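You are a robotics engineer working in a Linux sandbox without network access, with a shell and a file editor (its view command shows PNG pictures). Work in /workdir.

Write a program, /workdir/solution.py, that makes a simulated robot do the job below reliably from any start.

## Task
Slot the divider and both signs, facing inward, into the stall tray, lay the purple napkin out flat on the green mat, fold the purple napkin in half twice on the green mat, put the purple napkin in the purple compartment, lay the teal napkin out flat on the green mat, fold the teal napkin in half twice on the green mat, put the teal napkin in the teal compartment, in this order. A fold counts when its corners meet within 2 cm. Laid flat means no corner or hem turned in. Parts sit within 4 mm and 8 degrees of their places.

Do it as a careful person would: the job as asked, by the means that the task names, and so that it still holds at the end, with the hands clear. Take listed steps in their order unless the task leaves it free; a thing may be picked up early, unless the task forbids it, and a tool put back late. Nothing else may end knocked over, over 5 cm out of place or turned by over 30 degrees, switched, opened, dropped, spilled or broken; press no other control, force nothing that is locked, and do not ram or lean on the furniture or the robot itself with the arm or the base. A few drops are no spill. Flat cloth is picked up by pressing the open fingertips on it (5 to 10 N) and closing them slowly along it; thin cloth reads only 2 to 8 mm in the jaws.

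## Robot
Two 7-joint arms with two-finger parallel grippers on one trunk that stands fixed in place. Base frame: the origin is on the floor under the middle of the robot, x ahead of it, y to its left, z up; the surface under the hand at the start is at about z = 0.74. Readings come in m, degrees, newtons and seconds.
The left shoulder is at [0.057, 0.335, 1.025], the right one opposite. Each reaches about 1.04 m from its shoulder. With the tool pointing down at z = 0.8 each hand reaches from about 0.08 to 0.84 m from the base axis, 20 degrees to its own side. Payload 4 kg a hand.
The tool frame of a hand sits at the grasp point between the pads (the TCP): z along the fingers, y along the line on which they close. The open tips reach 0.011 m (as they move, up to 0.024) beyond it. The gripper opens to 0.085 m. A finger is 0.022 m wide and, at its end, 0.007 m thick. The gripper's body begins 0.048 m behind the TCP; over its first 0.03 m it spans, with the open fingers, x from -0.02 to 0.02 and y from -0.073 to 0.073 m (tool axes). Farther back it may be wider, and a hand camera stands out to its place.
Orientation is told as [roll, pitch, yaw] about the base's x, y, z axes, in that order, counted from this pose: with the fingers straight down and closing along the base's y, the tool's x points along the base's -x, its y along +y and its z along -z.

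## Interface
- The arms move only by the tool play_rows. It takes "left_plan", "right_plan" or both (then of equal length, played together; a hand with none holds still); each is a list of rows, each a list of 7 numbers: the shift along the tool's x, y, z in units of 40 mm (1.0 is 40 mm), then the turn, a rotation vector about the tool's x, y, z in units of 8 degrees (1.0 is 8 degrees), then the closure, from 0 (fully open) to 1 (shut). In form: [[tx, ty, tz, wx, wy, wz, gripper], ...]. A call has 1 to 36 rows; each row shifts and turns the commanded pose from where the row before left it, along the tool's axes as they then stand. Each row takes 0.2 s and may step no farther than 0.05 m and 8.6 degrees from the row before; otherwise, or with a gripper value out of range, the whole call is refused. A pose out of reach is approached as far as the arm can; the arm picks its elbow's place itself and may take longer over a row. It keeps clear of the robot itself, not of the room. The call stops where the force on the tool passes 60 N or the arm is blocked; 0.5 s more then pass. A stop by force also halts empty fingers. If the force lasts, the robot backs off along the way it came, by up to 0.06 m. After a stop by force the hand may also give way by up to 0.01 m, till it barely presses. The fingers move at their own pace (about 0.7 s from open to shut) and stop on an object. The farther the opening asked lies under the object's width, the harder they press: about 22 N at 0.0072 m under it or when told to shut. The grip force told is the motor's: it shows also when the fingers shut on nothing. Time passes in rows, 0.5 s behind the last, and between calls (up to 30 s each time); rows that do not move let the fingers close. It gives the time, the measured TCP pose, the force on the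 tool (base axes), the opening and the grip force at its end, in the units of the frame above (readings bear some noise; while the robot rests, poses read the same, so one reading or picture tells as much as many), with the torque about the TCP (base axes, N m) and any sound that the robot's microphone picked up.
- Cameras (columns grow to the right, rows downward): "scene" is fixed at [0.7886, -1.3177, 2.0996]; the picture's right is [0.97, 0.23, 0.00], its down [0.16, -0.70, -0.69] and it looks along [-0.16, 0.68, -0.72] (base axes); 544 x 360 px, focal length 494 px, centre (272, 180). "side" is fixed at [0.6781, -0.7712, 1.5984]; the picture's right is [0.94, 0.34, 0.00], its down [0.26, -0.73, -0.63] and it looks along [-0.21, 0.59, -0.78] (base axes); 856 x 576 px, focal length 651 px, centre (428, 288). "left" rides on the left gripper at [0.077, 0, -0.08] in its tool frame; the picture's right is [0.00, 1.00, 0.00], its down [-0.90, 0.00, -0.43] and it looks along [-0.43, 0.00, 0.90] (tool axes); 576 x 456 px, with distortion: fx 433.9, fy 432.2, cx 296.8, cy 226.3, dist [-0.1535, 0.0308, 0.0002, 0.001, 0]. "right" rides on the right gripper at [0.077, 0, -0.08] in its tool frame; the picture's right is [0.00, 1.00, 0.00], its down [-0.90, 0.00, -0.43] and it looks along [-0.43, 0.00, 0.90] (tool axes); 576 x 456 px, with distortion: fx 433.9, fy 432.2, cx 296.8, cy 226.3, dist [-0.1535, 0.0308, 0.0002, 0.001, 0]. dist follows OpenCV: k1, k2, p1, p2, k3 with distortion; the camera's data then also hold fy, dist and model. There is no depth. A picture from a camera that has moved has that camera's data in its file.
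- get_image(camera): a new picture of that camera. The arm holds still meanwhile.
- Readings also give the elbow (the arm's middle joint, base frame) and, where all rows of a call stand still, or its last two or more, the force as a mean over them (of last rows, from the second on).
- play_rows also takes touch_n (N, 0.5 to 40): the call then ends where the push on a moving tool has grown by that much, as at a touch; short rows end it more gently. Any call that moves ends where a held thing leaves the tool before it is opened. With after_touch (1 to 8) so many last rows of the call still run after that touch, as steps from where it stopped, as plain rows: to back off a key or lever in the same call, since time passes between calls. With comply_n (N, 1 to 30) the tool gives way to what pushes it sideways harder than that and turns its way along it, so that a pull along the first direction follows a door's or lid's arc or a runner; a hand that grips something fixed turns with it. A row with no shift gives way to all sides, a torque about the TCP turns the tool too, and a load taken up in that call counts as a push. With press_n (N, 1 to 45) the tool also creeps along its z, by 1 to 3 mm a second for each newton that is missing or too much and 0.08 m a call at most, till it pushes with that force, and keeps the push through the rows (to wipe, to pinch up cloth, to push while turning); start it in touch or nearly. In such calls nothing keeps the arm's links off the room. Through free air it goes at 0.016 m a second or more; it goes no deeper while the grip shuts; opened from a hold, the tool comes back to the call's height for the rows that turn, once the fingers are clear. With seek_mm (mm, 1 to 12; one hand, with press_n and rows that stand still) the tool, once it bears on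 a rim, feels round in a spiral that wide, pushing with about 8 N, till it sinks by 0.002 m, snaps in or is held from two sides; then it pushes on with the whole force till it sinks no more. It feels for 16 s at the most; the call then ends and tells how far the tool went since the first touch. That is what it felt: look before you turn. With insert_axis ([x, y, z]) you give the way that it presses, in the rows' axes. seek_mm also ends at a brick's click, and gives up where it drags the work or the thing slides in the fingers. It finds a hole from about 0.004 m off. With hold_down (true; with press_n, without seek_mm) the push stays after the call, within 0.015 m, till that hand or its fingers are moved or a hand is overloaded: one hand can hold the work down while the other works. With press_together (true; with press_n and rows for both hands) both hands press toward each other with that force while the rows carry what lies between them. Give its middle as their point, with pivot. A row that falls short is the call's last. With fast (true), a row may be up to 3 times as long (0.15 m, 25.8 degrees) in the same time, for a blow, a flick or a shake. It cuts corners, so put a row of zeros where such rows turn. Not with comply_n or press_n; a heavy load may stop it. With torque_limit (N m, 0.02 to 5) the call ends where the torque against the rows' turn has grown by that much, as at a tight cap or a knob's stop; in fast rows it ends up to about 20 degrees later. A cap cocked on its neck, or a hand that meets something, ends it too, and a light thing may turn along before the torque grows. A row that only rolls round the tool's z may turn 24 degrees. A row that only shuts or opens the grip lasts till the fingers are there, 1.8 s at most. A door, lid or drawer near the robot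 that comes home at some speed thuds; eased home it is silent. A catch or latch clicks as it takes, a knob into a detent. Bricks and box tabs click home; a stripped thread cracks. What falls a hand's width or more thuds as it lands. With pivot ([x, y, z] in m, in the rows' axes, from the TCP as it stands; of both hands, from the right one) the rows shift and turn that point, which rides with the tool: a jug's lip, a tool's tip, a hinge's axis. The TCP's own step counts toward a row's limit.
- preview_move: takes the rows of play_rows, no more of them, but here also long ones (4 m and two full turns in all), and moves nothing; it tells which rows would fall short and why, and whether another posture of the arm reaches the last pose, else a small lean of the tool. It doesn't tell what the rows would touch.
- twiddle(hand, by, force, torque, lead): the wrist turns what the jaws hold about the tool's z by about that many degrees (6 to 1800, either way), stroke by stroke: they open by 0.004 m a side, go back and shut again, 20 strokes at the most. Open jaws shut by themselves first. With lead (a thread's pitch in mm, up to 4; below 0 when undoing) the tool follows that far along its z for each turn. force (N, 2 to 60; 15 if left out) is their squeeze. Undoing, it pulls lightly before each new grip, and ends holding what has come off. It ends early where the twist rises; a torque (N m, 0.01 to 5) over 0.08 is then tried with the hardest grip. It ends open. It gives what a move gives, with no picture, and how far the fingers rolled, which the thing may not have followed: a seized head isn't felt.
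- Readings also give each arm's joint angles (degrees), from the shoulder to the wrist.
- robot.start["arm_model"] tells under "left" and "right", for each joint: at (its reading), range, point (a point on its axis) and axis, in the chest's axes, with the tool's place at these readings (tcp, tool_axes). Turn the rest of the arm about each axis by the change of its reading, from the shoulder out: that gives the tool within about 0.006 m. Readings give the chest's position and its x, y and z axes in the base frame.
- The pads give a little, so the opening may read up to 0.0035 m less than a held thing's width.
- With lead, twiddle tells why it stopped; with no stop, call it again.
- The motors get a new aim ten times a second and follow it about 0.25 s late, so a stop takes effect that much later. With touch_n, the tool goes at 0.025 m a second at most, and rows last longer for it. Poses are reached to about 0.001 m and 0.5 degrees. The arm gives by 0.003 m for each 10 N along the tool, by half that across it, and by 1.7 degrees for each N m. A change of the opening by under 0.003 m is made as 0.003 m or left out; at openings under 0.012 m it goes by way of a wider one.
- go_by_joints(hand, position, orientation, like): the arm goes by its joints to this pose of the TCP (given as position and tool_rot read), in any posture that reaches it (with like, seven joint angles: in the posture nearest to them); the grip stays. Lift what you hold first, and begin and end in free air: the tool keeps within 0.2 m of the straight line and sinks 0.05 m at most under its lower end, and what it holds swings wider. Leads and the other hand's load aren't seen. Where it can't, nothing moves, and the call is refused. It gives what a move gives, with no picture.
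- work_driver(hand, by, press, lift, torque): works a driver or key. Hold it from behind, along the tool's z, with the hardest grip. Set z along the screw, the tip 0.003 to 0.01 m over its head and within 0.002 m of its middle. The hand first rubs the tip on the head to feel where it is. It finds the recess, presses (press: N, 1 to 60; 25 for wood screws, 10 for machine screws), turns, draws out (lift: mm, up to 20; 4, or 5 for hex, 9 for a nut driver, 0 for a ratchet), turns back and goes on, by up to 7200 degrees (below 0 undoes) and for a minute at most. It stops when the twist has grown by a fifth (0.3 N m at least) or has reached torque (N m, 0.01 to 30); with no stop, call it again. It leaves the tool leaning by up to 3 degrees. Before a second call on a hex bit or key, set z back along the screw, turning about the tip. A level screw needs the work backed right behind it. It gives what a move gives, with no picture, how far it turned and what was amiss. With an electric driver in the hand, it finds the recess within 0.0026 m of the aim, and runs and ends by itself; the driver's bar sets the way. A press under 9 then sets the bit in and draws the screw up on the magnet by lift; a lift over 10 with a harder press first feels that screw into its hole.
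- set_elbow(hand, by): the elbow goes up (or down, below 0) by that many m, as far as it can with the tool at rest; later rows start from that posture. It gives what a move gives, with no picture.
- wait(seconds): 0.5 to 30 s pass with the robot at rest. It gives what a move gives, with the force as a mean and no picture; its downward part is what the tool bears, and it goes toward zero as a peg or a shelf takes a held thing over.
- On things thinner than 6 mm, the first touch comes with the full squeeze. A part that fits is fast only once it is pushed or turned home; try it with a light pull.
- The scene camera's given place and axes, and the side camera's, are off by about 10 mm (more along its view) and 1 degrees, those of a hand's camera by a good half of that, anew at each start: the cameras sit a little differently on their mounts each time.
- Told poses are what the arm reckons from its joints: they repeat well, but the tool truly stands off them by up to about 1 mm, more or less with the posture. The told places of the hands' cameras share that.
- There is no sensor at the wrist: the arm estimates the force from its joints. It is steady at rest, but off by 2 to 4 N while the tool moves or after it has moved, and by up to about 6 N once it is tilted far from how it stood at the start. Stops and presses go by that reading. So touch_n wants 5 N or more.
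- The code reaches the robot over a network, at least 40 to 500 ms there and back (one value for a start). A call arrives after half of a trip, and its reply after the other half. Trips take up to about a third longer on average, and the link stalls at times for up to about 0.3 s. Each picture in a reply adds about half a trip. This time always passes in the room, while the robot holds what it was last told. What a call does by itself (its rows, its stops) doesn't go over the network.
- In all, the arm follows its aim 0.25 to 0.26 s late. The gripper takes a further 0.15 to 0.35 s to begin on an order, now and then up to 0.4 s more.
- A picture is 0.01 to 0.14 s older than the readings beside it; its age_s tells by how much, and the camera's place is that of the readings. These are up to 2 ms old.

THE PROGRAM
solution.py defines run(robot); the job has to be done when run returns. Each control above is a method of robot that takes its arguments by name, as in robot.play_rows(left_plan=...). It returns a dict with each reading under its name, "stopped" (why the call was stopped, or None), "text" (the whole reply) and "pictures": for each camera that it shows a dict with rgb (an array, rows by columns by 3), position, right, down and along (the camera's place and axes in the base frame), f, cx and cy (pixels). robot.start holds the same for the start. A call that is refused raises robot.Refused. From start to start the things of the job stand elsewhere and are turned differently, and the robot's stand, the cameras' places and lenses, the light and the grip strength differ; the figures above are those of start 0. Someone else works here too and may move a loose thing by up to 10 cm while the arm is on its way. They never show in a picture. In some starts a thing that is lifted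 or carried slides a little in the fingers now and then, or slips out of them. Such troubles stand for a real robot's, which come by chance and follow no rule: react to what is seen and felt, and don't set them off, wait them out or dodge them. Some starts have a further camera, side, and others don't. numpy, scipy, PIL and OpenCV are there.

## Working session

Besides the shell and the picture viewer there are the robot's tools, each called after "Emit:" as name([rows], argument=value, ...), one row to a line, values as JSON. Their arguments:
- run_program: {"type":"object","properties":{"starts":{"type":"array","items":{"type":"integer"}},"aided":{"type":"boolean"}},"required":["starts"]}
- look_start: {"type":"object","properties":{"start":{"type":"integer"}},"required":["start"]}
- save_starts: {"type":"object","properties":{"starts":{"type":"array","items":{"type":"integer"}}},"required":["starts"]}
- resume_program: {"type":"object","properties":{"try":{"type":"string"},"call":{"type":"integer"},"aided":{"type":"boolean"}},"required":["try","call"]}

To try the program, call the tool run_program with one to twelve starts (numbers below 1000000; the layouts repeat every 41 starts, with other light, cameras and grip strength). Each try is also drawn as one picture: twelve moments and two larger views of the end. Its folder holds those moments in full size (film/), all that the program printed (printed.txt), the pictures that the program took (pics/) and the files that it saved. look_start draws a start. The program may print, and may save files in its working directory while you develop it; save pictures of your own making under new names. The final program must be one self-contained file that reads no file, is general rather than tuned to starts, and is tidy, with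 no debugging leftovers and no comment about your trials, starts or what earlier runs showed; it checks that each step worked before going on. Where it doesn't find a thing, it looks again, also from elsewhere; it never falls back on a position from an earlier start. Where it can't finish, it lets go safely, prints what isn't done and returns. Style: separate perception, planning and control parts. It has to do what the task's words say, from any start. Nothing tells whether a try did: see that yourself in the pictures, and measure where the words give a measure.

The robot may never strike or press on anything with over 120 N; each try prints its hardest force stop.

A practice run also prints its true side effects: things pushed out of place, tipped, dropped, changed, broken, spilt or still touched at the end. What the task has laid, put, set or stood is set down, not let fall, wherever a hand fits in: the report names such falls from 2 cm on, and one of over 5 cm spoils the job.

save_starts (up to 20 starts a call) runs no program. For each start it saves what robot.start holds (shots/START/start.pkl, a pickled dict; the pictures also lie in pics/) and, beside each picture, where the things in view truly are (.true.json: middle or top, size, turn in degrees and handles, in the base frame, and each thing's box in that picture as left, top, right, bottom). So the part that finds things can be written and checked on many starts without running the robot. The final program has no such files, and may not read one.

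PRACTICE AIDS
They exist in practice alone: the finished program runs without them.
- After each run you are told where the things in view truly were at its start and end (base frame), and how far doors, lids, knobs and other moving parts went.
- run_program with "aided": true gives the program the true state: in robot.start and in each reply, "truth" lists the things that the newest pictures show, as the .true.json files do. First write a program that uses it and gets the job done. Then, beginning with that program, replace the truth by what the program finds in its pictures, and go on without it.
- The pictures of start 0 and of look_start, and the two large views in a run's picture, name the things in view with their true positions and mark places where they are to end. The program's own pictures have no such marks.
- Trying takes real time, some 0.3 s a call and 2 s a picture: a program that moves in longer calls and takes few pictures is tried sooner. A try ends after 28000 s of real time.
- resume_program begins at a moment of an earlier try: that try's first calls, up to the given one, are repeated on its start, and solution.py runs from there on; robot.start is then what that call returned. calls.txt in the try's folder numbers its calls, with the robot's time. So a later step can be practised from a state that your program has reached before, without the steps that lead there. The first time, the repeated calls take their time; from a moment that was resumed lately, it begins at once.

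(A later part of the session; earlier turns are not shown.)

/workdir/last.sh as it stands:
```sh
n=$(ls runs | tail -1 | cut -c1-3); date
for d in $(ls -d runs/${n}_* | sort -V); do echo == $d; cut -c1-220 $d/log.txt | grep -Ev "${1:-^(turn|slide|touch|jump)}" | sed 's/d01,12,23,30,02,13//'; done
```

Emit:
run_program(starts=[34,35,36,37,38,39,40,0,2,5,6,7], aided=true)

```text
start 34: the program ran to its end; ended at 345 s after 143 calls; force stops 0; side effects: none; picture: runs/021_start34/film.png
truly, at the start (base frame, m): plywood divider middle [0.662, -0.095, 0.767], turned -90.0 degrees; stall sign middle [0.618, -0.047, 0.776], turned -90.0 degrees; stall sign middle [0.618, -0.143, 0.776], turned -90.0 degrees; purple napkin middle [0.37, 0.29, 0.74], its own corners [[0.23, 0.43, 0.74], [0.23, 0.15, 0.74], [0.51, 0.15, 0.74], [0.51, 0.43, 0.74]], 100% lying open; green mat top [0.4, -0.035, 0.74], turned -90.0 degrees; purple compartment top [0.33, -0.37, 0.745], turned -90.0 degrees; teal napkin middle [0.67, 0.29, 0.74], its own corners [[0.53, 0.43, 0.74], [0.53, 0.15, 0.74], [0.81, 0.15, 0.74], [0.81, 0.43, 0.74]], 100% lying open; teal compartment top [0.521, -0.37, 0.745], turned -90.0 degrees; stall tray middle [0.435, -0.37, 0.757], turned -90.0 degrees; sign block middle [0.64, -0.095, 0.75], turned -90.0 degrees
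truly, at the end (base frame, m): plywood divider middle [0.662, -0.095, 0.767], turned -90.0 degrees; stall sign middle [0.618, -0.047, 0.776], turned -90.0 degrees; stall sign middle [0.618, -0.143, 0.776], turned -90.0 degrees; purple napkin middle [0.322, -0.374, 0.75], its own corners [[0.249, -0.317, 0.746], [0.26, -0.317, 0.745], [0.255, -0.314, 0.746], [0.266, -0.307, 0.746]], 21% lying open; green mat top [0.4, -0.035, 0.74], turned -90.0 degrees; purple compartment top [0.331, -0.37, 0.745], turned -90.0 degrees; teal napkin middle [0.515, -0.371, 0.751], its own corners [[0.457, -0.31, 0.746], [0.45, -0.32, 0.745], [0.456, -0.308, 0.746], [0.471, -0.301, 0.746]], 19% lying open; teal compartment top [0.522, -0.37, 0.745], turned -90.0 degrees; stall tray middle [0.435, -0.37, 0.757], turned -90.0 degrees

start 35: the program ran to its end; ended at 332 s after 144 calls; force stops 0; side effects: none; picture: runs/021_start35/film.png
truly, at the start (base frame, m): plywood divider middle [0.662, -0.095, 0.767], turned -90.0 degrees; stall sign middle [0.618, -0.047, 0.776], turned -90.0 degrees; stall sign middle [0.618, -0.143, 0.776], turned -90.0 degrees; purple napkin middle [0.37, 0.29, 0.74], its own corners [[0.23, 0.43, 0.74], [0.23, 0.15, 0.74], [0.51, 0.15, 0.74], [0.51, 0.43, 0.74]], 100% lying open; green mat top [0.4, -0.035, 0.74], turned -90.0 degrees; purple compartment top [0.331, -0.37, 0.745], turned -90.0 degrees; teal napkin middle [0.67, 0.29, 0.74], its own corners [[0.53, 0.43, 0.74], [0.53, 0.15, 0.74], [0.81, 0.15, 0.74], [0.81, 0.43, 0.74]], 100% lying open; teal compartment top [0.522, -0.37, 0.745], turned -90.0 degrees; sign block middle [0.64, -0.095, 0.75], turned -90.0 degrees; stall tray middle [0.435, -0.37, 0.757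], turned -90.0 degrees
truly, at the end (base frame, m): plywood divider middle [0.662, -0.095, 0.767], turned -90.0 degrees; stall sign middle [0.618, -0.047, 0.776], turned -90.0 degrees; stall sign middle [0.618, -0.143, 0.776], turned -90.0 degrees; purple napkin middle [0.325, -0.371, 0.75], its own corners [[0.261, -0.321, 0.746], [0.287, -0.302, 0.745], [0.266, -0.308, 0.745], [0.263, -0.315, 0.746]], 18% lying open; green mat top [0.4, -0.035, 0.74], turned -90.0 degrees; purple compartment top [0.331, -0.37, 0.745], turned -90.0 degrees; teal napkin middle [0.519, -0.367, 0.752], its own corners [[0.44, -0.316, 0.745], [0.482, -0.31, 0.746], [0.48, -0.296, 0.745], [0.452, -0.302, 0.745]], 22% lying open; teal compartment top [0.522, -0.37, 0.745], turned -90.0 degrees; stall tray middle [0.435, -0.37, 0.757], turned -90.0 degrees

start 36: the program ran to its end; ended at 287 s after 133 calls; force stops 0; side effects: none; picture: runs/021_start36/film.png
truly, at the start (base frame, m): plywood divider middle [0.662, -0.095, 0.767], turned -90.0 degrees; stall sign middle [0.618, -0.047, 0.776], turned -90.0 degrees; stall sign middle [0.618, -0.143, 0.776], turned -90.0 degrees; purple napkin middle [0.37, 0.29, 0.74], its own corners [[0.23, 0.43, 0.74], [0.23, 0.15, 0.74], [0.51, 0.15, 0.74], [0.51, 0.43, 0.74]], 100% lying open; green mat top [0.4, -0.035, 0.74], turned -90.0 degrees; purple compartment top [0.33, -0.37, 0.745], turned -90.0 degrees; teal napkin middle [0.67, 0.29, 0.74], its own corners [[0.53, 0.43, 0.74], [0.53, 0.15, 0.74], [0.81, 0.15, 0.74], [0.81, 0.43, 0.74]], 100% lying open; teal compartment top [0.521, -0.37, 0.745], turned -90.0 degrees; sign block middle [0.64, -0.095, 0.75], turned -90.0 degrees; stall tray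 middle [0.435, -0.37, 0.757], turned -90.0 degrees
truly, at the end (base frame, m): plywood divider middle [0.662, -0.095, 0.767], turned -90.0 degrees; stall sign middle [0.618, -0.047, 0.776], turned -90.0 degrees; stall sign middle [0.618, -0.143, 0.776], turned -90.0 degrees; purple napkin middle [0.329, -0.373, 0.752], its own corners [[0.294, -0.306, 0.753], [0.272, -0.315, 0.753], [0.281, -0.297, 0.755], [0.281, -0.297, 0.756]], 21% lying open; green mat top [0.4, -0.035, 0.74], turned -90.0 degrees; purple compartment top [0.33, -0.37, 0.745], turned -90.0 degrees; teal napkin middle [0.515, -0.375, 0.749], its own corners [[0.445, -0.312, 0.746], [0.454, -0.316, 0.745], [0.448, -0.315, 0.746], [0.454, -0.307, 0.745]], 23% lying open; teal compartment top [0.521, -0.37, 0.745], turned -90.0 degrees; stall tray middle [0.435, -0.37, 0.757], turned -90.0 degrees

start 37: the program ran to its end; ended at 314 s after 139 calls; force stops 0; side effects: none; picture: runs/021_start37/film.png
truly, at the start (base frame, m): plywood divider middle [0.662, -0.095, 0.767], turned -90.0 degrees; stall sign middle [0.618, -0.047, 0.776], turned -90.0 degrees; stall sign middle [0.618, -0.143, 0.776], turned -90.0 degrees; purple napkin middle [0.37, 0.29, 0.74], its own corners [[0.23, 0.43, 0.74], [0.23, 0.15, 0.74], [0.51, 0.15, 0.74], [0.51, 0.43, 0.74]], 100% lying open; green mat top [0.4, -0.035, 0.74], turned -90.0 degrees; purple compartment top [0.331, -0.37, 0.745], turned -90.0 degrees; teal napkin middle [0.67, 0.29, 0.74], its own corners [[0.53, 0.43, 0.74], [0.53, 0.15, 0.74], [0.81, 0.15, 0.74], [0.81, 0.43, 0.74]], 100% lying open; teal compartment top [0.522, -0.37, 0.745], turned -90.0 degrees; stall tray middle [0.435, -0.37, 0.757],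 turned -90.0 degrees; sign block middle [0.64, -0.095, 0.75], turned -90.0 degrees
truly, at the end (base frame, m): plywood divider middle [0.662, -0.095, 0.767], turned -90.0 degrees; stall sign middle [0.618, -0.047, 0.776], turned -90.0 degrees; stall sign middle [0.618, -0.143, 0.776], turned -90.0 degrees; purple napkin middle [0.324, -0.368, 0.753], its own corners [[0.255, -0.322, 0.749], [0.27, -0.306, 0.752], [0.273, -0.297, 0.754], [0.283, -0.298, 0.753]], 20% lying open; green mat top [0.4, -0.035, 0.74], turned -90.0 degrees; purple compartment top [0.331, -0.37, 0.745], turned -90.0 degrees; teal napkin middle [0.523, -0.373, 0.752], its own corners [[0.456, -0.321, 0.747], [0.465, -0.308, 0.745], [0.46, -0.315, 0.746], [0.46, -0.322, 0.746]], 19% lying open; teal compartment top [0.522, -0.37, 0.745], turned -90.0 degrees; stall tray middle [0.435, -0.37, 0.757], turned -90.0 degrees

start 38: the program ran to its end; ended at 289 s after 111 calls; force stops 0; side effects: none; picture: runs/021_start38/film.png
truly, at the start (base frame, m): plywood divider middle [0.662, -0.095, 0.767], turned -90.0 degrees; stall sign middle [0.618, -0.047, 0.776], turned -90.0 degrees; stall sign middle [0.618, -0.143, 0.776], turned -90.0 degrees; purple napkin middle [0.37, 0.29, 0.74], its own corners [[0.23, 0.43, 0.74], [0.23, 0.15, 0.74], [0.51, 0.15, 0.74], [0.51, 0.43, 0.74]], 100% lying open; green mat top [0.4, -0.035, 0.74], turned -90.0 degrees; purple compartment top [0.33, -0.37, 0.745], turned -90.0 degrees; teal napkin middle [0.67, 0.29, 0.74], its own corners [[0.53, 0.43, 0.74], [0.53, 0.15, 0.74], [0.81, 0.15, 0.74], [0.81, 0.43, 0.74]], 100% lying open; teal compartment top [0.521, -0.37, 0.745], turned -90.0 degrees; sign block middle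 [0.64, -0.095, 0.75], turned -90.0 degrees; stall tray middle [0.435, -0.37, 0.757], turned -90.0 degrees
truly, at the end (base frame, m): plywood divider middle [0.662, -0.095, 0.767], turned -90.0 degrees; stall sign middle [0.618, -0.047, 0.776], turned -90.0 degrees; stall sign middle [0.618, -0.143, 0.776], turned -90.0 degrees; purple napkin middle [0.333, -0.371, 0.751], its own corners [[0.26, -0.32, 0.746], [0.267, -0.325, 0.745], [0.262, -0.326, 0.745], [0.273, -0.31, 0.745]], 18% lying open; green mat top [0.4, -0.035, 0.74], turned -90.0 degrees; purple compartment top [0.33, -0.37, 0.745], turned -90.0 degrees; teal napkin middle [0.485, 0.0, 0.743], its own corners [[0.443, 0.14, 0.741], [0.438, -0.136, 0.741], [0.438, -0.139, 0.74], [0.446, 0.135, 0.74]], 28% lying open; teal compartment top [0.521, -0.37, 0.745], turned -90.0 degrees; sign block middle [0.64, -0.095, 0.75], turned -90.0 degrees; stall tray middle [0.435, -0.37, 0.757], turned -90.0 degrees

start 39: the program ran to its end; ended at 314 s after 138 calls; force stops 0; side effects: none; picture: runs/021_start39/film.png
truly, at the start (base frame, m): plywood divider middle [0.662, -0.095, 0.767], turned -90.0 degrees; stall sign middle [0.618, -0.047, 0.776], turned -90.0 degrees; stall sign middle [0.618, -0.143, 0.776], turned -90.0 degrees; purple napkin middle [0.37, 0.29, 0.74], its own corners [[0.23, 0.43, 0.74], [0.23, 0.15, 0.74], [0.51, 0.15, 0.74], [0.51, 0.43, 0.74]], 100% lying open; green mat top [0.4, -0.035, 0.74], turned -90.0 degrees; purple compartment top [0.331, -0.37, 0.745], turned -90.0 degrees; teal napkin middle [0.67, 0.29, 0.74], its own corners [[0.53, 0.43, 0.74], [0.53, 0.15, 0.74], [0.81, 0.15, 0.74], [0.81, 0.43, 0.74]], 100% lying open; teal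 compartment top [0.522, -0.37, 0.745], turned -90.0 degrees; sign block middle [0.64, -0.095, 0.75], turned -90.0 degrees; stall tray middle [0.435, -0.37, 0.757], turned -90.0 degrees
truly, at the end (base frame, m): plywood divider middle [0.662, -0.095, 0.767], turned -90.0 degrees; stall sign middle [0.618, -0.047, 0.776], turned -90.0 degrees; stall sign middle [0.618, -0.143, 0.776], turned -90.0 degrees; purple napkin middle [0.33, -0.367, 0.754], its own corners [[0.274, -0.321, 0.747], [0.285, -0.312, 0.745], [0.3, -0.283, 0.752], [0.296, -0.284, 0.753]], 19% lying open; green mat top [0.4, -0.035, 0.74], turned -90.0 degrees; purple compartment top [0.331, -0.37, 0.745], turned -90.0 degrees; teal napkin middle [0.519, -0.371, 0.749], its own corners [[0.467, -0.303, 0.746], [0.468, -0.31, 0.745], [0.455, -0.304, 0.745], [0.494, -0.285, 0.748]], 20% lying open; teal compartment top [0.522, -0.37, 0.745], turned -90.0 degrees; stall tray middle [0.435, -0.37, 0.757], turned -90.0 degrees

start 40: the program ran to its end; ended at 303 s after 138 calls; force stops 0; side effects: none; picture: runs/021_start40/film.png
truly, at the start (base frame, m): plywood divider middle [0.662, -0.095, 0.767], turned -90.0 degrees; stall sign middle [0.618, -0.047, 0.776], turned -90.0 degrees; stall sign middle [0.618, -0.143, 0.776], turned -90.0 degrees; purple napkin middle [0.37, 0.29, 0.74], its own corners [[0.23, 0.43, 0.74], [0.23, 0.15, 0.74], [0.51, 0.15, 0.74], [0.51, 0.43, 0.74]], 100% lying open; green mat top [0.4, -0.035, 0.74], turned -90.0 degrees; purple compartment top [0.33, -0.37, 0.745], turned -90.0 degrees; teal napkin middle [0.67, 0.29, 0.74], its own corners [[0.53, 0.43, 0.74], [0.53, 0.15, 0.74], [0.81, 0.15, 0.74], [0.81, 0.43, 0.74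]], 100% lying open; teal compartment top [0.521, -0.37, 0.745], turned -90.0 degrees; sign block middle [0.64, -0.095, 0.75], turned -90.0 degrees; stall tray middle [0.435, -0.37, 0.757], turned -90.0 degrees
truly, at the end (base frame, m): plywood divider middle [0.662, -0.095, 0.767], turned -90.0 degrees; stall sign middle [0.618, -0.047, 0.776], turned -90.0 degrees; stall sign middle [0.618, -0.143, 0.776], turned -90.0 degrees; purple napkin middle [0.329, -0.369, 0.751], its own corners [[0.26, -0.31, 0.747], [0.274, -0.303, 0.745], [0.269, -0.306, 0.746], [0.267, -0.304, 0.746]], 21% lying open; green mat top [0.4, -0.035, 0.74], turned -90.0 degrees; purple compartment top [0.331, -0.37, 0.745], turned -90.0 degrees; teal napkin middle [0.519, -0.362, 0.749], its own corners [[0.444, -0.324, 0.745], [0.467, -0.294, 0.745], [0.472, -0.293, 0.746], [0.489, -0.287, 0.746]], 18% lying open; teal compartment top [0.522, -0.37, 0.745], turned -90.0 degrees; stall tray middle [0.435, -0.37, 0.757], turned -90.0 degrees

start 0: the program ran to its end; ended at 302 s after 138 calls; force stops 0; side effects: none; picture: runs/021_start0/film.png
truly, at the start (base frame, m): plywood divider middle [0.717, -0.116, 0.767], turned -87.0 degrees; stall sign middle [0.671, -0.07, 0.776], turned -87.0 degrees; stall sign middle [0.675, -0.166, 0.776], turned -87.0 degrees; purple napkin middle [0.42, 0.29, 0.74], its own corners [[0.28, 0.43, 0.74], [0.28, 0.15, 0.74], [0.56, 0.15, 0.74], [0.56, 0.43, 0.74]], 100% lying open; green mat top [0.45, -0.035, 0.74], turned -90.0 degrees; purple compartment top [0.38, -0.37, 0.745], turned -90.0 degrees; teal napkin middle [0.72, 0.29, 0.74], its own corners [[0.58, 0.43, 0.74], [0.58, 0.15, 0.74], [0.86, 0.15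, 0.74], [0.86, 0.43, 0.74]], 100% lying open; teal compartment top [0.571, -0.37, 0.745], turned -90.0 degrees; stall tray middle [0.485, -0.37, 0.757], turned -90.0 degrees
truly, at the end (base frame, m): plywood divider middle [0.717, -0.116, 0.767], turned -87.0 degrees; stall sign middle [0.671, -0.07, 0.776], turned -87.0 degrees; stall sign middle [0.675, -0.166, 0.776], turned -87.0 degrees; purple napkin middle [0.38, -0.373, 0.75], its own corners [[0.311, -0.313, 0.747], [0.315, -0.316, 0.745], [0.311, -0.306, 0.746], [0.319, -0.307, 0.746]], 23% lying open; green mat top [0.45, -0.035, 0.74], turned -90.0 degrees; purple compartment top [0.381, -0.37, 0.745], turned -90.0 degrees; teal napkin middle [0.563, -0.37, 0.752], its own corners [[0.509, -0.315, 0.75], [0.509, -0.316, 0.747], [0.505, -0.307, 0.75], [0.522, -0.296, 0.749]], 16% lying open; teal compartment top [0.572, -0.37, 0.745], turned -90.0 degrees; stall tray middle [0.485, -0.37, 0.757], turned -90.0 degrees; sign block middle [0.695, -0.117, 0.75], turned -87.0 degrees

start 2: the program ran to its end; ended at 314 s after 138 calls; force stops 0; side effects: none; picture: runs/021_start2/film.png
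truly, at the start (base frame, m): plywood divider middle [0.657, -0.111, 0.767], turned -81.0 degrees; stall sign middle [0.606, -0.07, 0.776], turned -81.0 degrees; stall sign middle [0.62, -0.165, 0.776], turned -81.0 degrees; purple napkin middle [0.37, 0.29, 0.74], its own corners [[0.23, 0.43, 0.74], [0.23, 0.15, 0.74], [0.51, 0.15, 0.74], [0.51, 0.43, 0.74]], 100% lying open; green mat top [0.4, -0.035, 0.74], turned -90.0 degrees; purple compartment top [0.331, -0.37, 0.745], turned -90.0 degrees; teal napkin middle [0.67, 0.29, 0.74], its own corners [[0.53, 0.43, 0.74], [0.53, 0.15, 0.74], [0.81, 0.15, 0.74], [0.81, 0.43, 0.74]], 100% lying open; teal compartment top [0.522, -0.37, 0.745], turned -90.0 degrees; stall tray middle [0.435, -0.37, 0.757], turned -90.0 degrees; sign block middle [0.635, -0.115, 0.75], turned -81.0 degrees
truly, at the end (base frame, m): plywood divider middle [0.657, -0.111, 0.767], turned -81.0 degrees; stall sign middle [0.606, -0.07, 0.776], turned -81.0 degrees; stall sign middle [0.62, -0.165, 0.776], turned -81.0 degrees; purple napkin middle [0.334, -0.369, 0.751], its own corners [[0.281, -0.307, 0.746], [0.289, -0.304, 0.745], [0.289, -0.294, 0.746], [0.307, -0.287, 0.748]], 19% lying open; green mat top [0.4, -0.035, 0.74], turned -90.0 degrees; purple compartment top [0.331, -0.37, 0.745], turned -90.0 degrees; teal napkin middle [0.518, -0.375, 0.749], its own corners [[0.45, -0.312, 0.75], [0.459, -0.312, 0.745], [0.454, -0.312, 0.745], [0.458, -0.308, 0.751]], 23% lying open; teal compartment top [0.522, -0.37, 0.745], turned -90.0 degrees; stall tray middle [0.435, -0.37, 0.757], turned -90.0 degrees; sign block middle [0.635, -0.115, 0.75], turned -81.0 degrees

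start 5: the program ran to its end; ended at 307 s after 138 calls; force stops 0; side effects: none; picture: runs/021_start5/film.png
truly, at the start (base frame, m): plywood divider middle [0.711, -0.045, 0.767], turned -85.0 degrees; stall sign middle [0.663, -0.002, 0.776], turned -85.0 degrees; stall sign middle [0.671, -0.097, 0.776], turned -85.0 degrees; purple napkin middle [0.42, 0.34, 0.74], its own corners [[0.28, 0.48, 0.74], [0.28, 0.2, 0.74], [0.56, 0.2, 0.74], [0.56, 0.48, 0.74]], 100% lying open; green mat top [0.45, 0.015, 0.74], turned -90.0 degrees; purple compartment top [0.38, -0.32, 0.745], turned -90.0 degrees; teal napkin middle [0.72, 0.34, 0.74], its own corners [[0.58, 0.48, 0.74], [0.58, 0.2, 0.74], [0.86, 0.2, 0.74], [0.86, 0.48, 0.74]], 100% lying open; teal compartment top [0.571, -0.32, 0.745], turned -90.0 degrees; sign block middle [0.689, -0.047, 0.75], turned -85.0 degrees; stall tray middle [0.485, -0.32, 0.757], turned -90.0 degrees
truly, at the end (base frame, m): plywood divider middle [0.711, -0.045, 0.767], turned -85.0 degrees; stall sign middle [0.663, -0.002, 0.776], turned -85.0 degrees; stall sign middle [0.671, -0.097, 0.776], turned -85.0 degrees; purple napkin middle [0.38, -0.316, 0.751], its own corners [[0.321, -0.258, 0.747], [0.325, -0.256, 0.745], [0.313, -0.251, 0.746], [0.32, -0.257, 0.746]], 19% lying open; green mat top [0.45, 0.015, 0.74], turned -90.0 degrees; purple compartment top [0.381, -0.32, 0.745], turned -90.0 degrees; teal napkin middle [0.575, -0.31, 0.755], its own corners [[0.5, -0.276, 0.76], [0.543, -0.235, 0.745], [0.541, -0.228, 0.746], [0.534, -0.239, 0.747]], 20% lying open; teal compartment top [0.572, -0.32, 0.745], turned -90.0 degrees; stall tray middle [0.485, -0.32, 0.757], turned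 -90.0 degrees; sign block middle [0.689, -0.047, 0.75], turned -85.0 degrees

start 6: the program ran to its end; ended at 314 s after 138 calls; force stops 0; side effects: none; picture: runs/021_start6/film.png
truly, at the start (base frame, m): plywood divider middle [0.662, -0.104, 0.767], turned -91.0 degrees; stall sign middle [0.619, -0.055, 0.776], turned -91.0 degrees; stall sign middle [0.617, -0.151, 0.776], turned -91.0 degrees; purple napkin middle [0.37, 0.29, 0.74], its own corners [[0.23, 0.43, 0.74], [0.23, 0.15, 0.74], [0.51, 0.15, 0.74], [0.51, 0.43, 0.74]], 100% lying open; green mat top [0.4, -0.035, 0.74], turned -90.0 degrees; purple compartment top [0.331, -0.37, 0.745], turned -90.0 degrees; teal napkin middle [0.67, 0.29, 0.74], its own corners [[0.53, 0.43, 0.74], [0.53, 0.15, 0.74], [0.81, 0.15, 0.74], [0.81, 0.43, 0.74]], 100% lying open; teal compartment top [0.522, -0.37, 0.745], turned -90.0 degrees; stall tray middle [0.435, -0.37, 0.757], turned -90.0 degrees; sign block middle [0.64, -0.103, 0.75], turned -91.0 degrees
truly, at the end (base frame, m): plywood divider middle [0.662, -0.104, 0.767], turned -91.0 degrees; stall sign middle [0.619, -0.055, 0.776], turned -91.0 degrees; stall sign middle [0.617, -0.151, 0.776], turned -91.0 degrees; purple napkin middle [0.325, -0.372, 0.75], its own corners [[0.258, -0.314, 0.747], [0.26, -0.318, 0.745], [0.258, -0.307, 0.746], [0.269, -0.307, 0.746]], 20% lying open; green mat top [0.4, -0.035, 0.74], turned -90.0 degrees; purple compartment top [0.331, -0.37, 0.745], turned -90.0 degrees; teal napkin middle [0.522, -0.363, 0.754], its own corners [[0.464, -0.312, 0.747], [0.455, -0.321, 0.745], [0.473, -0.289, 0.745], [0.475, -0.293, 0.746]], 20% lying open; teal compartment top [0.522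, -0.37, 0.745], turned -90.0 degrees; stall tray middle [0.435, -0.37, 0.757], turned -90.0 degrees; sign block middle [0.64, -0.103, 0.75], turned -91.0 degrees

start 7: the program ran to its end; ended at 318 s after 133 calls; force stops 0; side effects: none; picture: runs/021_start7/film.png
truly, at the start (base frame, m): plywood divider middle [0.657, -0.096, 0.767], turned -82.0 degrees; stall sign middle [0.607, -0.054, 0.776], turned -82.0 degrees; stall sign middle [0.62, -0.149, 0.776], turned -82.0 degrees; purple napkin middle [0.37, 0.29, 0.74], its own corners [[0.23, 0.43, 0.74], [0.23, 0.15, 0.74], [0.51, 0.15, 0.74], [0.51, 0.43, 0.74]], 100% lying open; green mat top [0.4, -0.035, 0.74], turned -90.0 degrees; purple compartment top [0.33, -0.37, 0.745], turned -90.0 degrees; teal napkin middle [0.67, 0.29, 0.74], its own corners [[0.53, 0.43, 0.74], [0.53, 0.15, 0.74], [0.81, 0.15, 0.74], [0.81, 0.43, 0.74]], 100% lying open; teal compartment top [0.521, -0.37, 0.745], turned -90.0 degrees; sign block middle [0.635, -0.099, 0.75], turned -82.0 degrees; stall tray middle [0.435, -0.37, 0.757], turned -90.0 degrees
truly, at the end (base frame, m): plywood divider middle [0.657, -0.096, 0.767], turned -82.0 degrees; stall sign middle [0.607, -0.054, 0.776], turned -82.0 degrees; stall sign middle [0.62, -0.149, 0.776], turned -82.0 degrees; purple napkin middle [0.332, -0.358, 0.754], its own corners [[0.259, -0.321, 0.745], [0.298, -0.288, 0.745], [0.308, -0.278, 0.755], [0.317, -0.278, 0.761]], 20% lying open; green mat top [0.4, -0.035, 0.74], turned -90.0 degrees; purple compartment top [0.331, -0.37, 0.745], turned -90.0 degrees; teal napkin middle [0.522, -0.37, 0.749], its own corners [[0.458, -0.311, 0.746], [0.456, -0.316, 0.745], [0.443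, -0.323, 0.745], [0.459, -0.307, 0.746]], 21% lying open; teal compartment top [0.522, -0.37, 0.745], turned -90.0 degrees; stall tray middle [0.435, -0.37, 0.757], turned -90.0 degrees; sign block middle [0.635, -0.099, 0.75], turned -82.0 degrees
```

```bash
cd /workdir && ./last.sh '^(turn|slide|touch|jump|home)' | cut -c1-110 | sed -E 's/^FOLD1.*top/F1 top/' | tr '\n' '|' | sed 's/|#/\n#/g; s/|==/\n==/g'
```

```text
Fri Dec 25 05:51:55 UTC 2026
== runs/021_start0
# purple F 1 V 1 TR 0|slid [-11  35] rot 0.2 [280 280 280 280] 1.0|pinch 0.027 14 [0.002, 0.002]|F1 top 10 0.5 MAX [1 2]|pinch2 32 [0.0044]|FOLD2 (-1,0,1) (0,-8,0) (1,4,1) (0,2,1) top 23 0.25 MAX 13|TR [[0.002], 30, 12, 10, 12]|FINAL (-3,-2,7) (1,-5,5) (-3,4,6) (5,3,6) top 29 0.23 MAX 10|[ 0.    -0.003]
# teal F 2 V 0 TR 2|slid [-10  36] rot 0.4 [280 280 280 280] 1.0|pinch 0.027 0 [0.0, 0.0]|pinch 0.056 18 [0.002, 0.0017]|F1 top 13 0.46 MAX [13 21]|pinch2 31 [0.0024]|FOLD2 (2,0,9) (9,-4,0) (-9,-2,12) (-3,6,8) top 23 0.2 MAX 22|TR [[0.0027], 28, 18, 29, 25]|FINAL (-2,-6,10) (-2,-7,7) (-6,1,10) (10,12,9) top 36 0.16 MAX 23|[-0.008  0.   ]
== runs/021_start2
# purple F 2 V 0 TR 2|slid [-9 35] rot -0.3 [279 280 280 280] 1.0|pinch 0.027 11 [0.0, 0.0008]|pinch 0.056 30 [0.002, 0.002]|F1 top 11 0.48 MAX [ 4 11]|pinch2 29 [0.002]|FOLD2 (-7,0,1) (4,1,0) (-2,-4,1) (5,4,1) top 17 0.24 MAX 13|TR [[0.0016], 27, 14, 31, 29]|FINAL (-10,-9,6) (-3,-6,5) (-2,3,6) (15,11,8) top 35 0.19 MAX 33|[0.004 0.001]
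# teal F 0 V 1 TR 0|slid [-9 35] rot 0.0 [280 280 280 280] 1.0|pinch 0.03 15 [0.002, 0.002]|F1 top 9 0.52 MAX [1 4]|pinch2 34 [0.0023]|FOLD2 (-4,0,5) (1,-4,0) (1,1,1) (1,3,5) top 22 0.26 MAX 8|TR [[0.002], 31, 9, 40, 11]|FINAL (-5,-1,10) (3,-1,5) (-1,-1,5) (2,3,11) top 28 0.23 MAX 10|[-0.004 -0.005]
== runs/021_start5
# purple F 2 V 0 TR 3|slid [ -9 -15] rot -0.2 [280 280 280 280] 1.0|pinch 0.027 14 [0.0012, 0.0016]|pinch 0.056 27 [0.002, 0.002]|F1 top 12 0.48 MAX [5 5]|pinch2 27 [0.002]|FOLD2 (3,0,1) (2,-5,0) (-6,3,1) (1,0,1) top 24 0.23 MAX 12|TR [[0.002], 34, 12, 31, 12]|FINAL (1,-2,7) (5,0,5) (-6,4,6) (0,-1,6) top 37 0.19 MAX 13|[0.    0.004]
# teal F 0 V 1 TR 1|slid [ -7 -14] rot -0.4 [280 280 280 280] 1.0|pinch 0.03 15 [0.0016, 0.0016]|F1 top 7 0.52 MAX [1 6]|pinch2 31 [0.0024]|FOLD2 (-2,-2,2) (3,-2,0) (-1,0,1) (1,3,1) top 22 0.25 MAX 7|TR [[0.002], 32, 8, 51, 60]|FINAL (-29,-31,20) (13,9,5) (11,16,6) (4,5,7) top 39 0.2 MAX 64|[0.004 0.01 ]
== runs/021_start6
# purple F 2 V 1 TR 0|slid [-9 35] rot 0.2 [280 280 280 280] 1.0|pinch 0.027 8 [0.0016, 0.0]|pinch 0.056 21 [0.0016, 0.0021]|F1 top 14 0.42 MAX [1 3]|pinch2 28 [0.0021]|FOLD2 (0,4,1) (-1,-9,0) (-3,1,0) (4,4,1) top 19 0.21 MAX 13|TR [[0.0021], 22, 11, 20, 14]|FINAL (-3,-2,7) (-1,-6,5) (-3,4,6) (7,4,6) top 28 0.2 MAX 14|[-0.006 -0.002]
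# teal F 0 V 0 TR 2|slid [-7 36] rot -0.2 [280 280 280 280] 1.0|pinch 0.03 13 [0.0032, 0.0016]|F1 top 13 0.51 MAX [ 8 17]|pinch2 35 [0.0021]|FOLD2 (-1,4,2) (-2,-5,0) (2,2,1) (1,-1,1) top 22 0.24 MAX 10|TR [[0.0016], 21, 11, 36, 36]|FINAL (-2,-8,7) (-11,-17,5) (6,14,5) (8,10,6) top 43 0.2 MAX 36|[0.    0.007]
== runs/021_start7
# purple F 2 V 1 TR 1|slid [-9 36] rot 0.6 [280 280 280 280] 1.0|pinch 0.027 14 [0.0017, 0.0017]|F1 top 12 0.49 MAX [1 2]|pinch2 31 [0.0019]|FOLD2 (0,2,2) (-2,-6,0) (-3,-1,1) (5,7,1) top 19 0.25 MAX 16|TR [[0.0017], 27, 12, 51, 69]|FINAL (-36,-29,5) (2,3,5) (12,13,15) (21,13,21) top 46 0.2 MAX 73|[0.002 0.012]
# teal F 0 V 0 TR 3|slid [-8 36] rot 0.0 [280 280 280 280] 1.0|pinch 0.03 14 [0.0019, 0.0017]|F1 top 10 0.52 MAX [4 6]|pinch2 30 [0.0019]|FOLD2 (1,2,1) (3,-3,0) (-4,-3,1) (0,4,1) top 17 0.24 MAX 8|TR [[0.0019], 28, 12, 31, 22]|FINAL (4,3,6) (2,-1,5) (-11,-8,5) (5,7,6) top 33 0.21 MAX 22|[0.001 0.   ]
== runs/021_start34
# purple F 0 V 0 TR 0|slid [-10  33] rot 0.0 [280 280 280 280] 1.0|pinch 0.03 13 [0.0, 0.002]|pinch 0.056 23 [0.002, 0.002]|F1 top 18 0.45 MAX [ 1 10]|pinch2 29 [0.002]|FOLD2 (-7,0,1) (1,-2,0) (-1,-1,1) (7,4,1) top 22 0.24 MAX 15|TR [[0.0015], 32, 15, 29, 20]|FINAL (-8,-3,6) (2,-3,5) (-2,0,6) (8,6,6) top 28 0.21 MAX 19|[-0.008 -0.004]
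# teal F 1 V 1 TR 2|slid [-10  36] rot -0.4 [280 278 280 280] 1.0|pinch 0.027 13 [0.0, 0.002]|pinch 0.056 29 [0.002, 0.002]|F1 top 9 0.48 MAX [ 4 11]|pinch2 28 [0.002]|FOLD2 (-6,0,1) (-2,-2,0) (-1,-3,1) (9,4,1) top 17 0.24 MAX 15|TR [[0.0015], 24, 14, 39, 34]|FINAL (-1,0,6) (-8,-10,5) (-2,1,6) (12,8,6) top 31 0.19 MAX 28|[-0.006 -0.001]
== runs/021_start35
# purple F 0 V 0 TR 1|slid [-9 35] rot -0.4 [280 280 280 280] 1.0|pinch 0.03 14 [0.0008, 0.0015]|pinch 0.056 27 [0.0015, 0.0024]|F1 top 11 0.46 MAX [3 9]|pinch2 28 [0.002]|FOLD2 (0,1,2) (4,-5,0) (-5,-1,1) (1,6,1) top 15 0.24 MAX 12|TR [[0.002], 38, 12, 39, 37]|FINAL (-8,-9,6) (17,9,5) (-3,3,5) (-6,-3,6) top 33 0.18 MAX 32|[-0.006 -0.001]
# teal F 1 V 1 TR 3|slid [-8 37] rot -0.2 [280 280 280 280] 1.0|pinch 0.027 15 [0.0015, 0.002]|F1 top 12 0.5 MAX [2 5]|pinch2 34 [0.0015]|pinch2 45 [0.002]|FOLD2 (-16,-7,1) (5,-5,0) (20,12,0) (-10,1,0) top 19 0.24 MAX 42|TR [[0.002], 32, 43, 41, 44]|FINAL (-23,-10,5) (18,-4,6) (16,10,5) (-11,4,5) top 29 0.22 MAX 44|[-0.003  0.003]
== runs/021_start36
# purple F 0 V 1 TR 2|slid [-10  35] rot 0.2 [280 280 280 280] 1.0|pinch 0.03 15 [0.0015, 0.0015]|F1 top 9 0.5 MAX [1 2]|pinch2 33 [0.0023]|FOLD2 (-2,1,2) (0,-6,0) (0,2,1) (3,3,2) top 23 0.25 MAX 10|TR [[0.0019], 31, 11, 33, 24]|FINAL (11,-2,13) (-10,-11,13) (-1,6,15) (-1,6,16) top 51 0.21 MAX 23|[-0.001 -0.003]
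# teal F 1 V 0 TR 0|slid [-8 36] rot -0.1 [277 279 280 280] 1.0|pinch 0.027 14 [0.0015, 0.0015]|F1 top 8 0.51 MAX [1 4]|pinch2 33 [0.0019]|FOLD2 (-4,0,1) (2,-4,0) (-2,0,1) (3,3,1) top 21 0.25 MAX 8|TR [[0.0019], 30, 13, 50, 11]|FINAL (-5,0,6) (3,-3,5) (-2,-2,6) (3,5,5) top 26 0.23 MAX 10|[-0.006 -0.005]
== runs/021_start37
# purple F 0 V 1 TR 3|slid [-9 35] rot 0.7 [279 280 280 280] 1.0|pinch 0.03 17 [0.0016, 0.0019]|F1 top 11 0.52 MAX [2 3]|pinch2 31 [0.0016]|pinch2 39 [0.0019]|FOLD2 (-9,-10,4) (-7,-6,5) (2,8,8) (14,7,8) top 30 0.24 MAX 29|TR [[0.0019], 31, 30, 44, 38]|FINAL (-15,-16,9) (0,0,12) (2,8,14) (12,7,13) top 33 0.2 MAX 37|[-0.007  0.002]
# teal F 1 V 0 TR 1|slid [-9 37] rot -0.4 [280 280 280 280] 1.0|pinch 0.027 14 [0.0016, 0.0024]|F1 top 10 0.51 MAX [1 1]|pinch2 28 [0.0019]|FOLD2 (0,1,1) (-1,-5,0) (0,3,0) (1,1,1) top 21 0.25 MAX 8|TR [[0.0024], 36, 6, 9, 19]|FINAL (-4,-4,7) (4,8,5) (0,1,6) (0,-5,6) top 30 0.19 MAX 15|[ 0.001 -0.003]
== runs/021_start38
# purple F 1 V 0 TR 1|slid [-9 37] rot 0.1 [279 280 280 280] 1.0|pinch 0.027 14 [0.002, 0.002]|F1 top 10 0.51 MAX [2 3]|pinch2 29 [0.002]|FOLD2 (-6,2,2) (3,-7,0) (1,-3,1) (1,8,1) top 29 0.24 MAX 15|TR [[0.0027], 35, 14, 66, 28]|FINAL (-5,0,6) (1,-4,5) (-3,-5,5) (7,10,5) top 42 0.18 MAX 19|[ 0.003 -0.001]
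# teal F 2 V 1 TR 3|slid [-10  34] rot -0.6 [280 280 280 280] 1.0|pinch 0.027 0 [0.0, 0.0]|pinch 0.056 1 [0.0, 0.0]|pinch 0.085 21 [0.0015, 0.002]|F1 top 15 0.28 MAX [3 5]|bad fold
== runs/021_start39
# purple F 1 V 0 TR 2|slid [-11  34] rot 0.0 [280 280 280 280] 1.0|pinch 0.027 14 [0.0015, 0.0015]|F1 top 8 0.52 MAX [1 2]|pinch2 35 [0.0021]|FOLD2 (-3,-1,3) (-2,-4,0) (2,2,1) (4,2,2) top 33 0.24 MAX 10|TR [[0.0021], 30, 15, 48, 46]|FINAL (-14,-21,7) (-3,-12,5) (11,17,12) (7,16,13) top 40 0.19 MAX 46|[-0.001  0.003]
# teal F 2 V 1 TR 0|slid [-10  36] rot 0.2 [280 280 280 280] 1.0|pinch 0.027 0 [0.0, 0.0]|pinch 0.056 16 [0.0027, 0.0015]|F1 top 13 0.42 MAX [ 5 19]|pinch2 24 [0.0036]|FOLD2 (-4,-2,1) (8,-4,0) (-13,-6,0) (8,12,0) top 20 0.21 MAX 29|TR [[0.0021], 25, 29, 40, 42]|FINAL (-4,-2,6) (-3,-9,5) (-16,-3,5) (22,15,8) top 27 0.2 MAX 43|[-0.003 -0.001]
== runs/021_start40
# purple F 1 V 1 TR 3|slid [-9 34] rot 0.0 [280 280 280 280] 1.0|pinch 0.027 14 [0.0019, 0.0016]|F1 top 8 0.51 MAX [1 1]|pinch2 33 [0.0035]|FOLD2 (-4,0,1) (1,-3,0) (3,1,1) (-1,2,1) top 20 0.25 MAX 8|TR [[0.0024], 37, 8, 19, 14]|FINAL (-7,-4,7) (6,2,5) (1,0,6) (0,1,6) top 29 0.21 MAX 15|[-0.001  0.001]
# teal F 2 V 0 TR 1|slid [-11  34] rot 1.0 [280 280 280 280] 1.0|pinch 0.027 0 [0.0, 0.0013]|pinch 0.056 14 [0.0016, 0.0016]|F1 top 8 0.43 MAX [4 9]|pinch2 28 [0.0019]|FOLD2 (-8,-1,0) (-1,-3,0) (0,-3,1) (9,7,1) top 18 0.22 MAX 19|TR [[0.0019], 28, 19, 89, 60]|FINAL (-23,-24,5) (0,5,5) (4,6,6) (21,12,6) top 33 0.18 MAX 58|[-0.002  0.008]|
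```

```bash
cd /workdir && ls && wc -l lib0.py ex17.py
```

```text
ex1.py
ex10.py
ex11.py
ex12.py
ex13.py
ex14.py
ex15.py
ex16.py
ex17.py
ex2.py
ex3.py
ex4.py
ex5.py
ex6.py
ex7.py
ex8.py
ex9.py
last.sh
lib0.py
mont.py
pics
reach.py
runs
shots
show.sh
solution.py
start0
summ.py
v
  327 lib0.py
   61 ex17.py
  388 total
```

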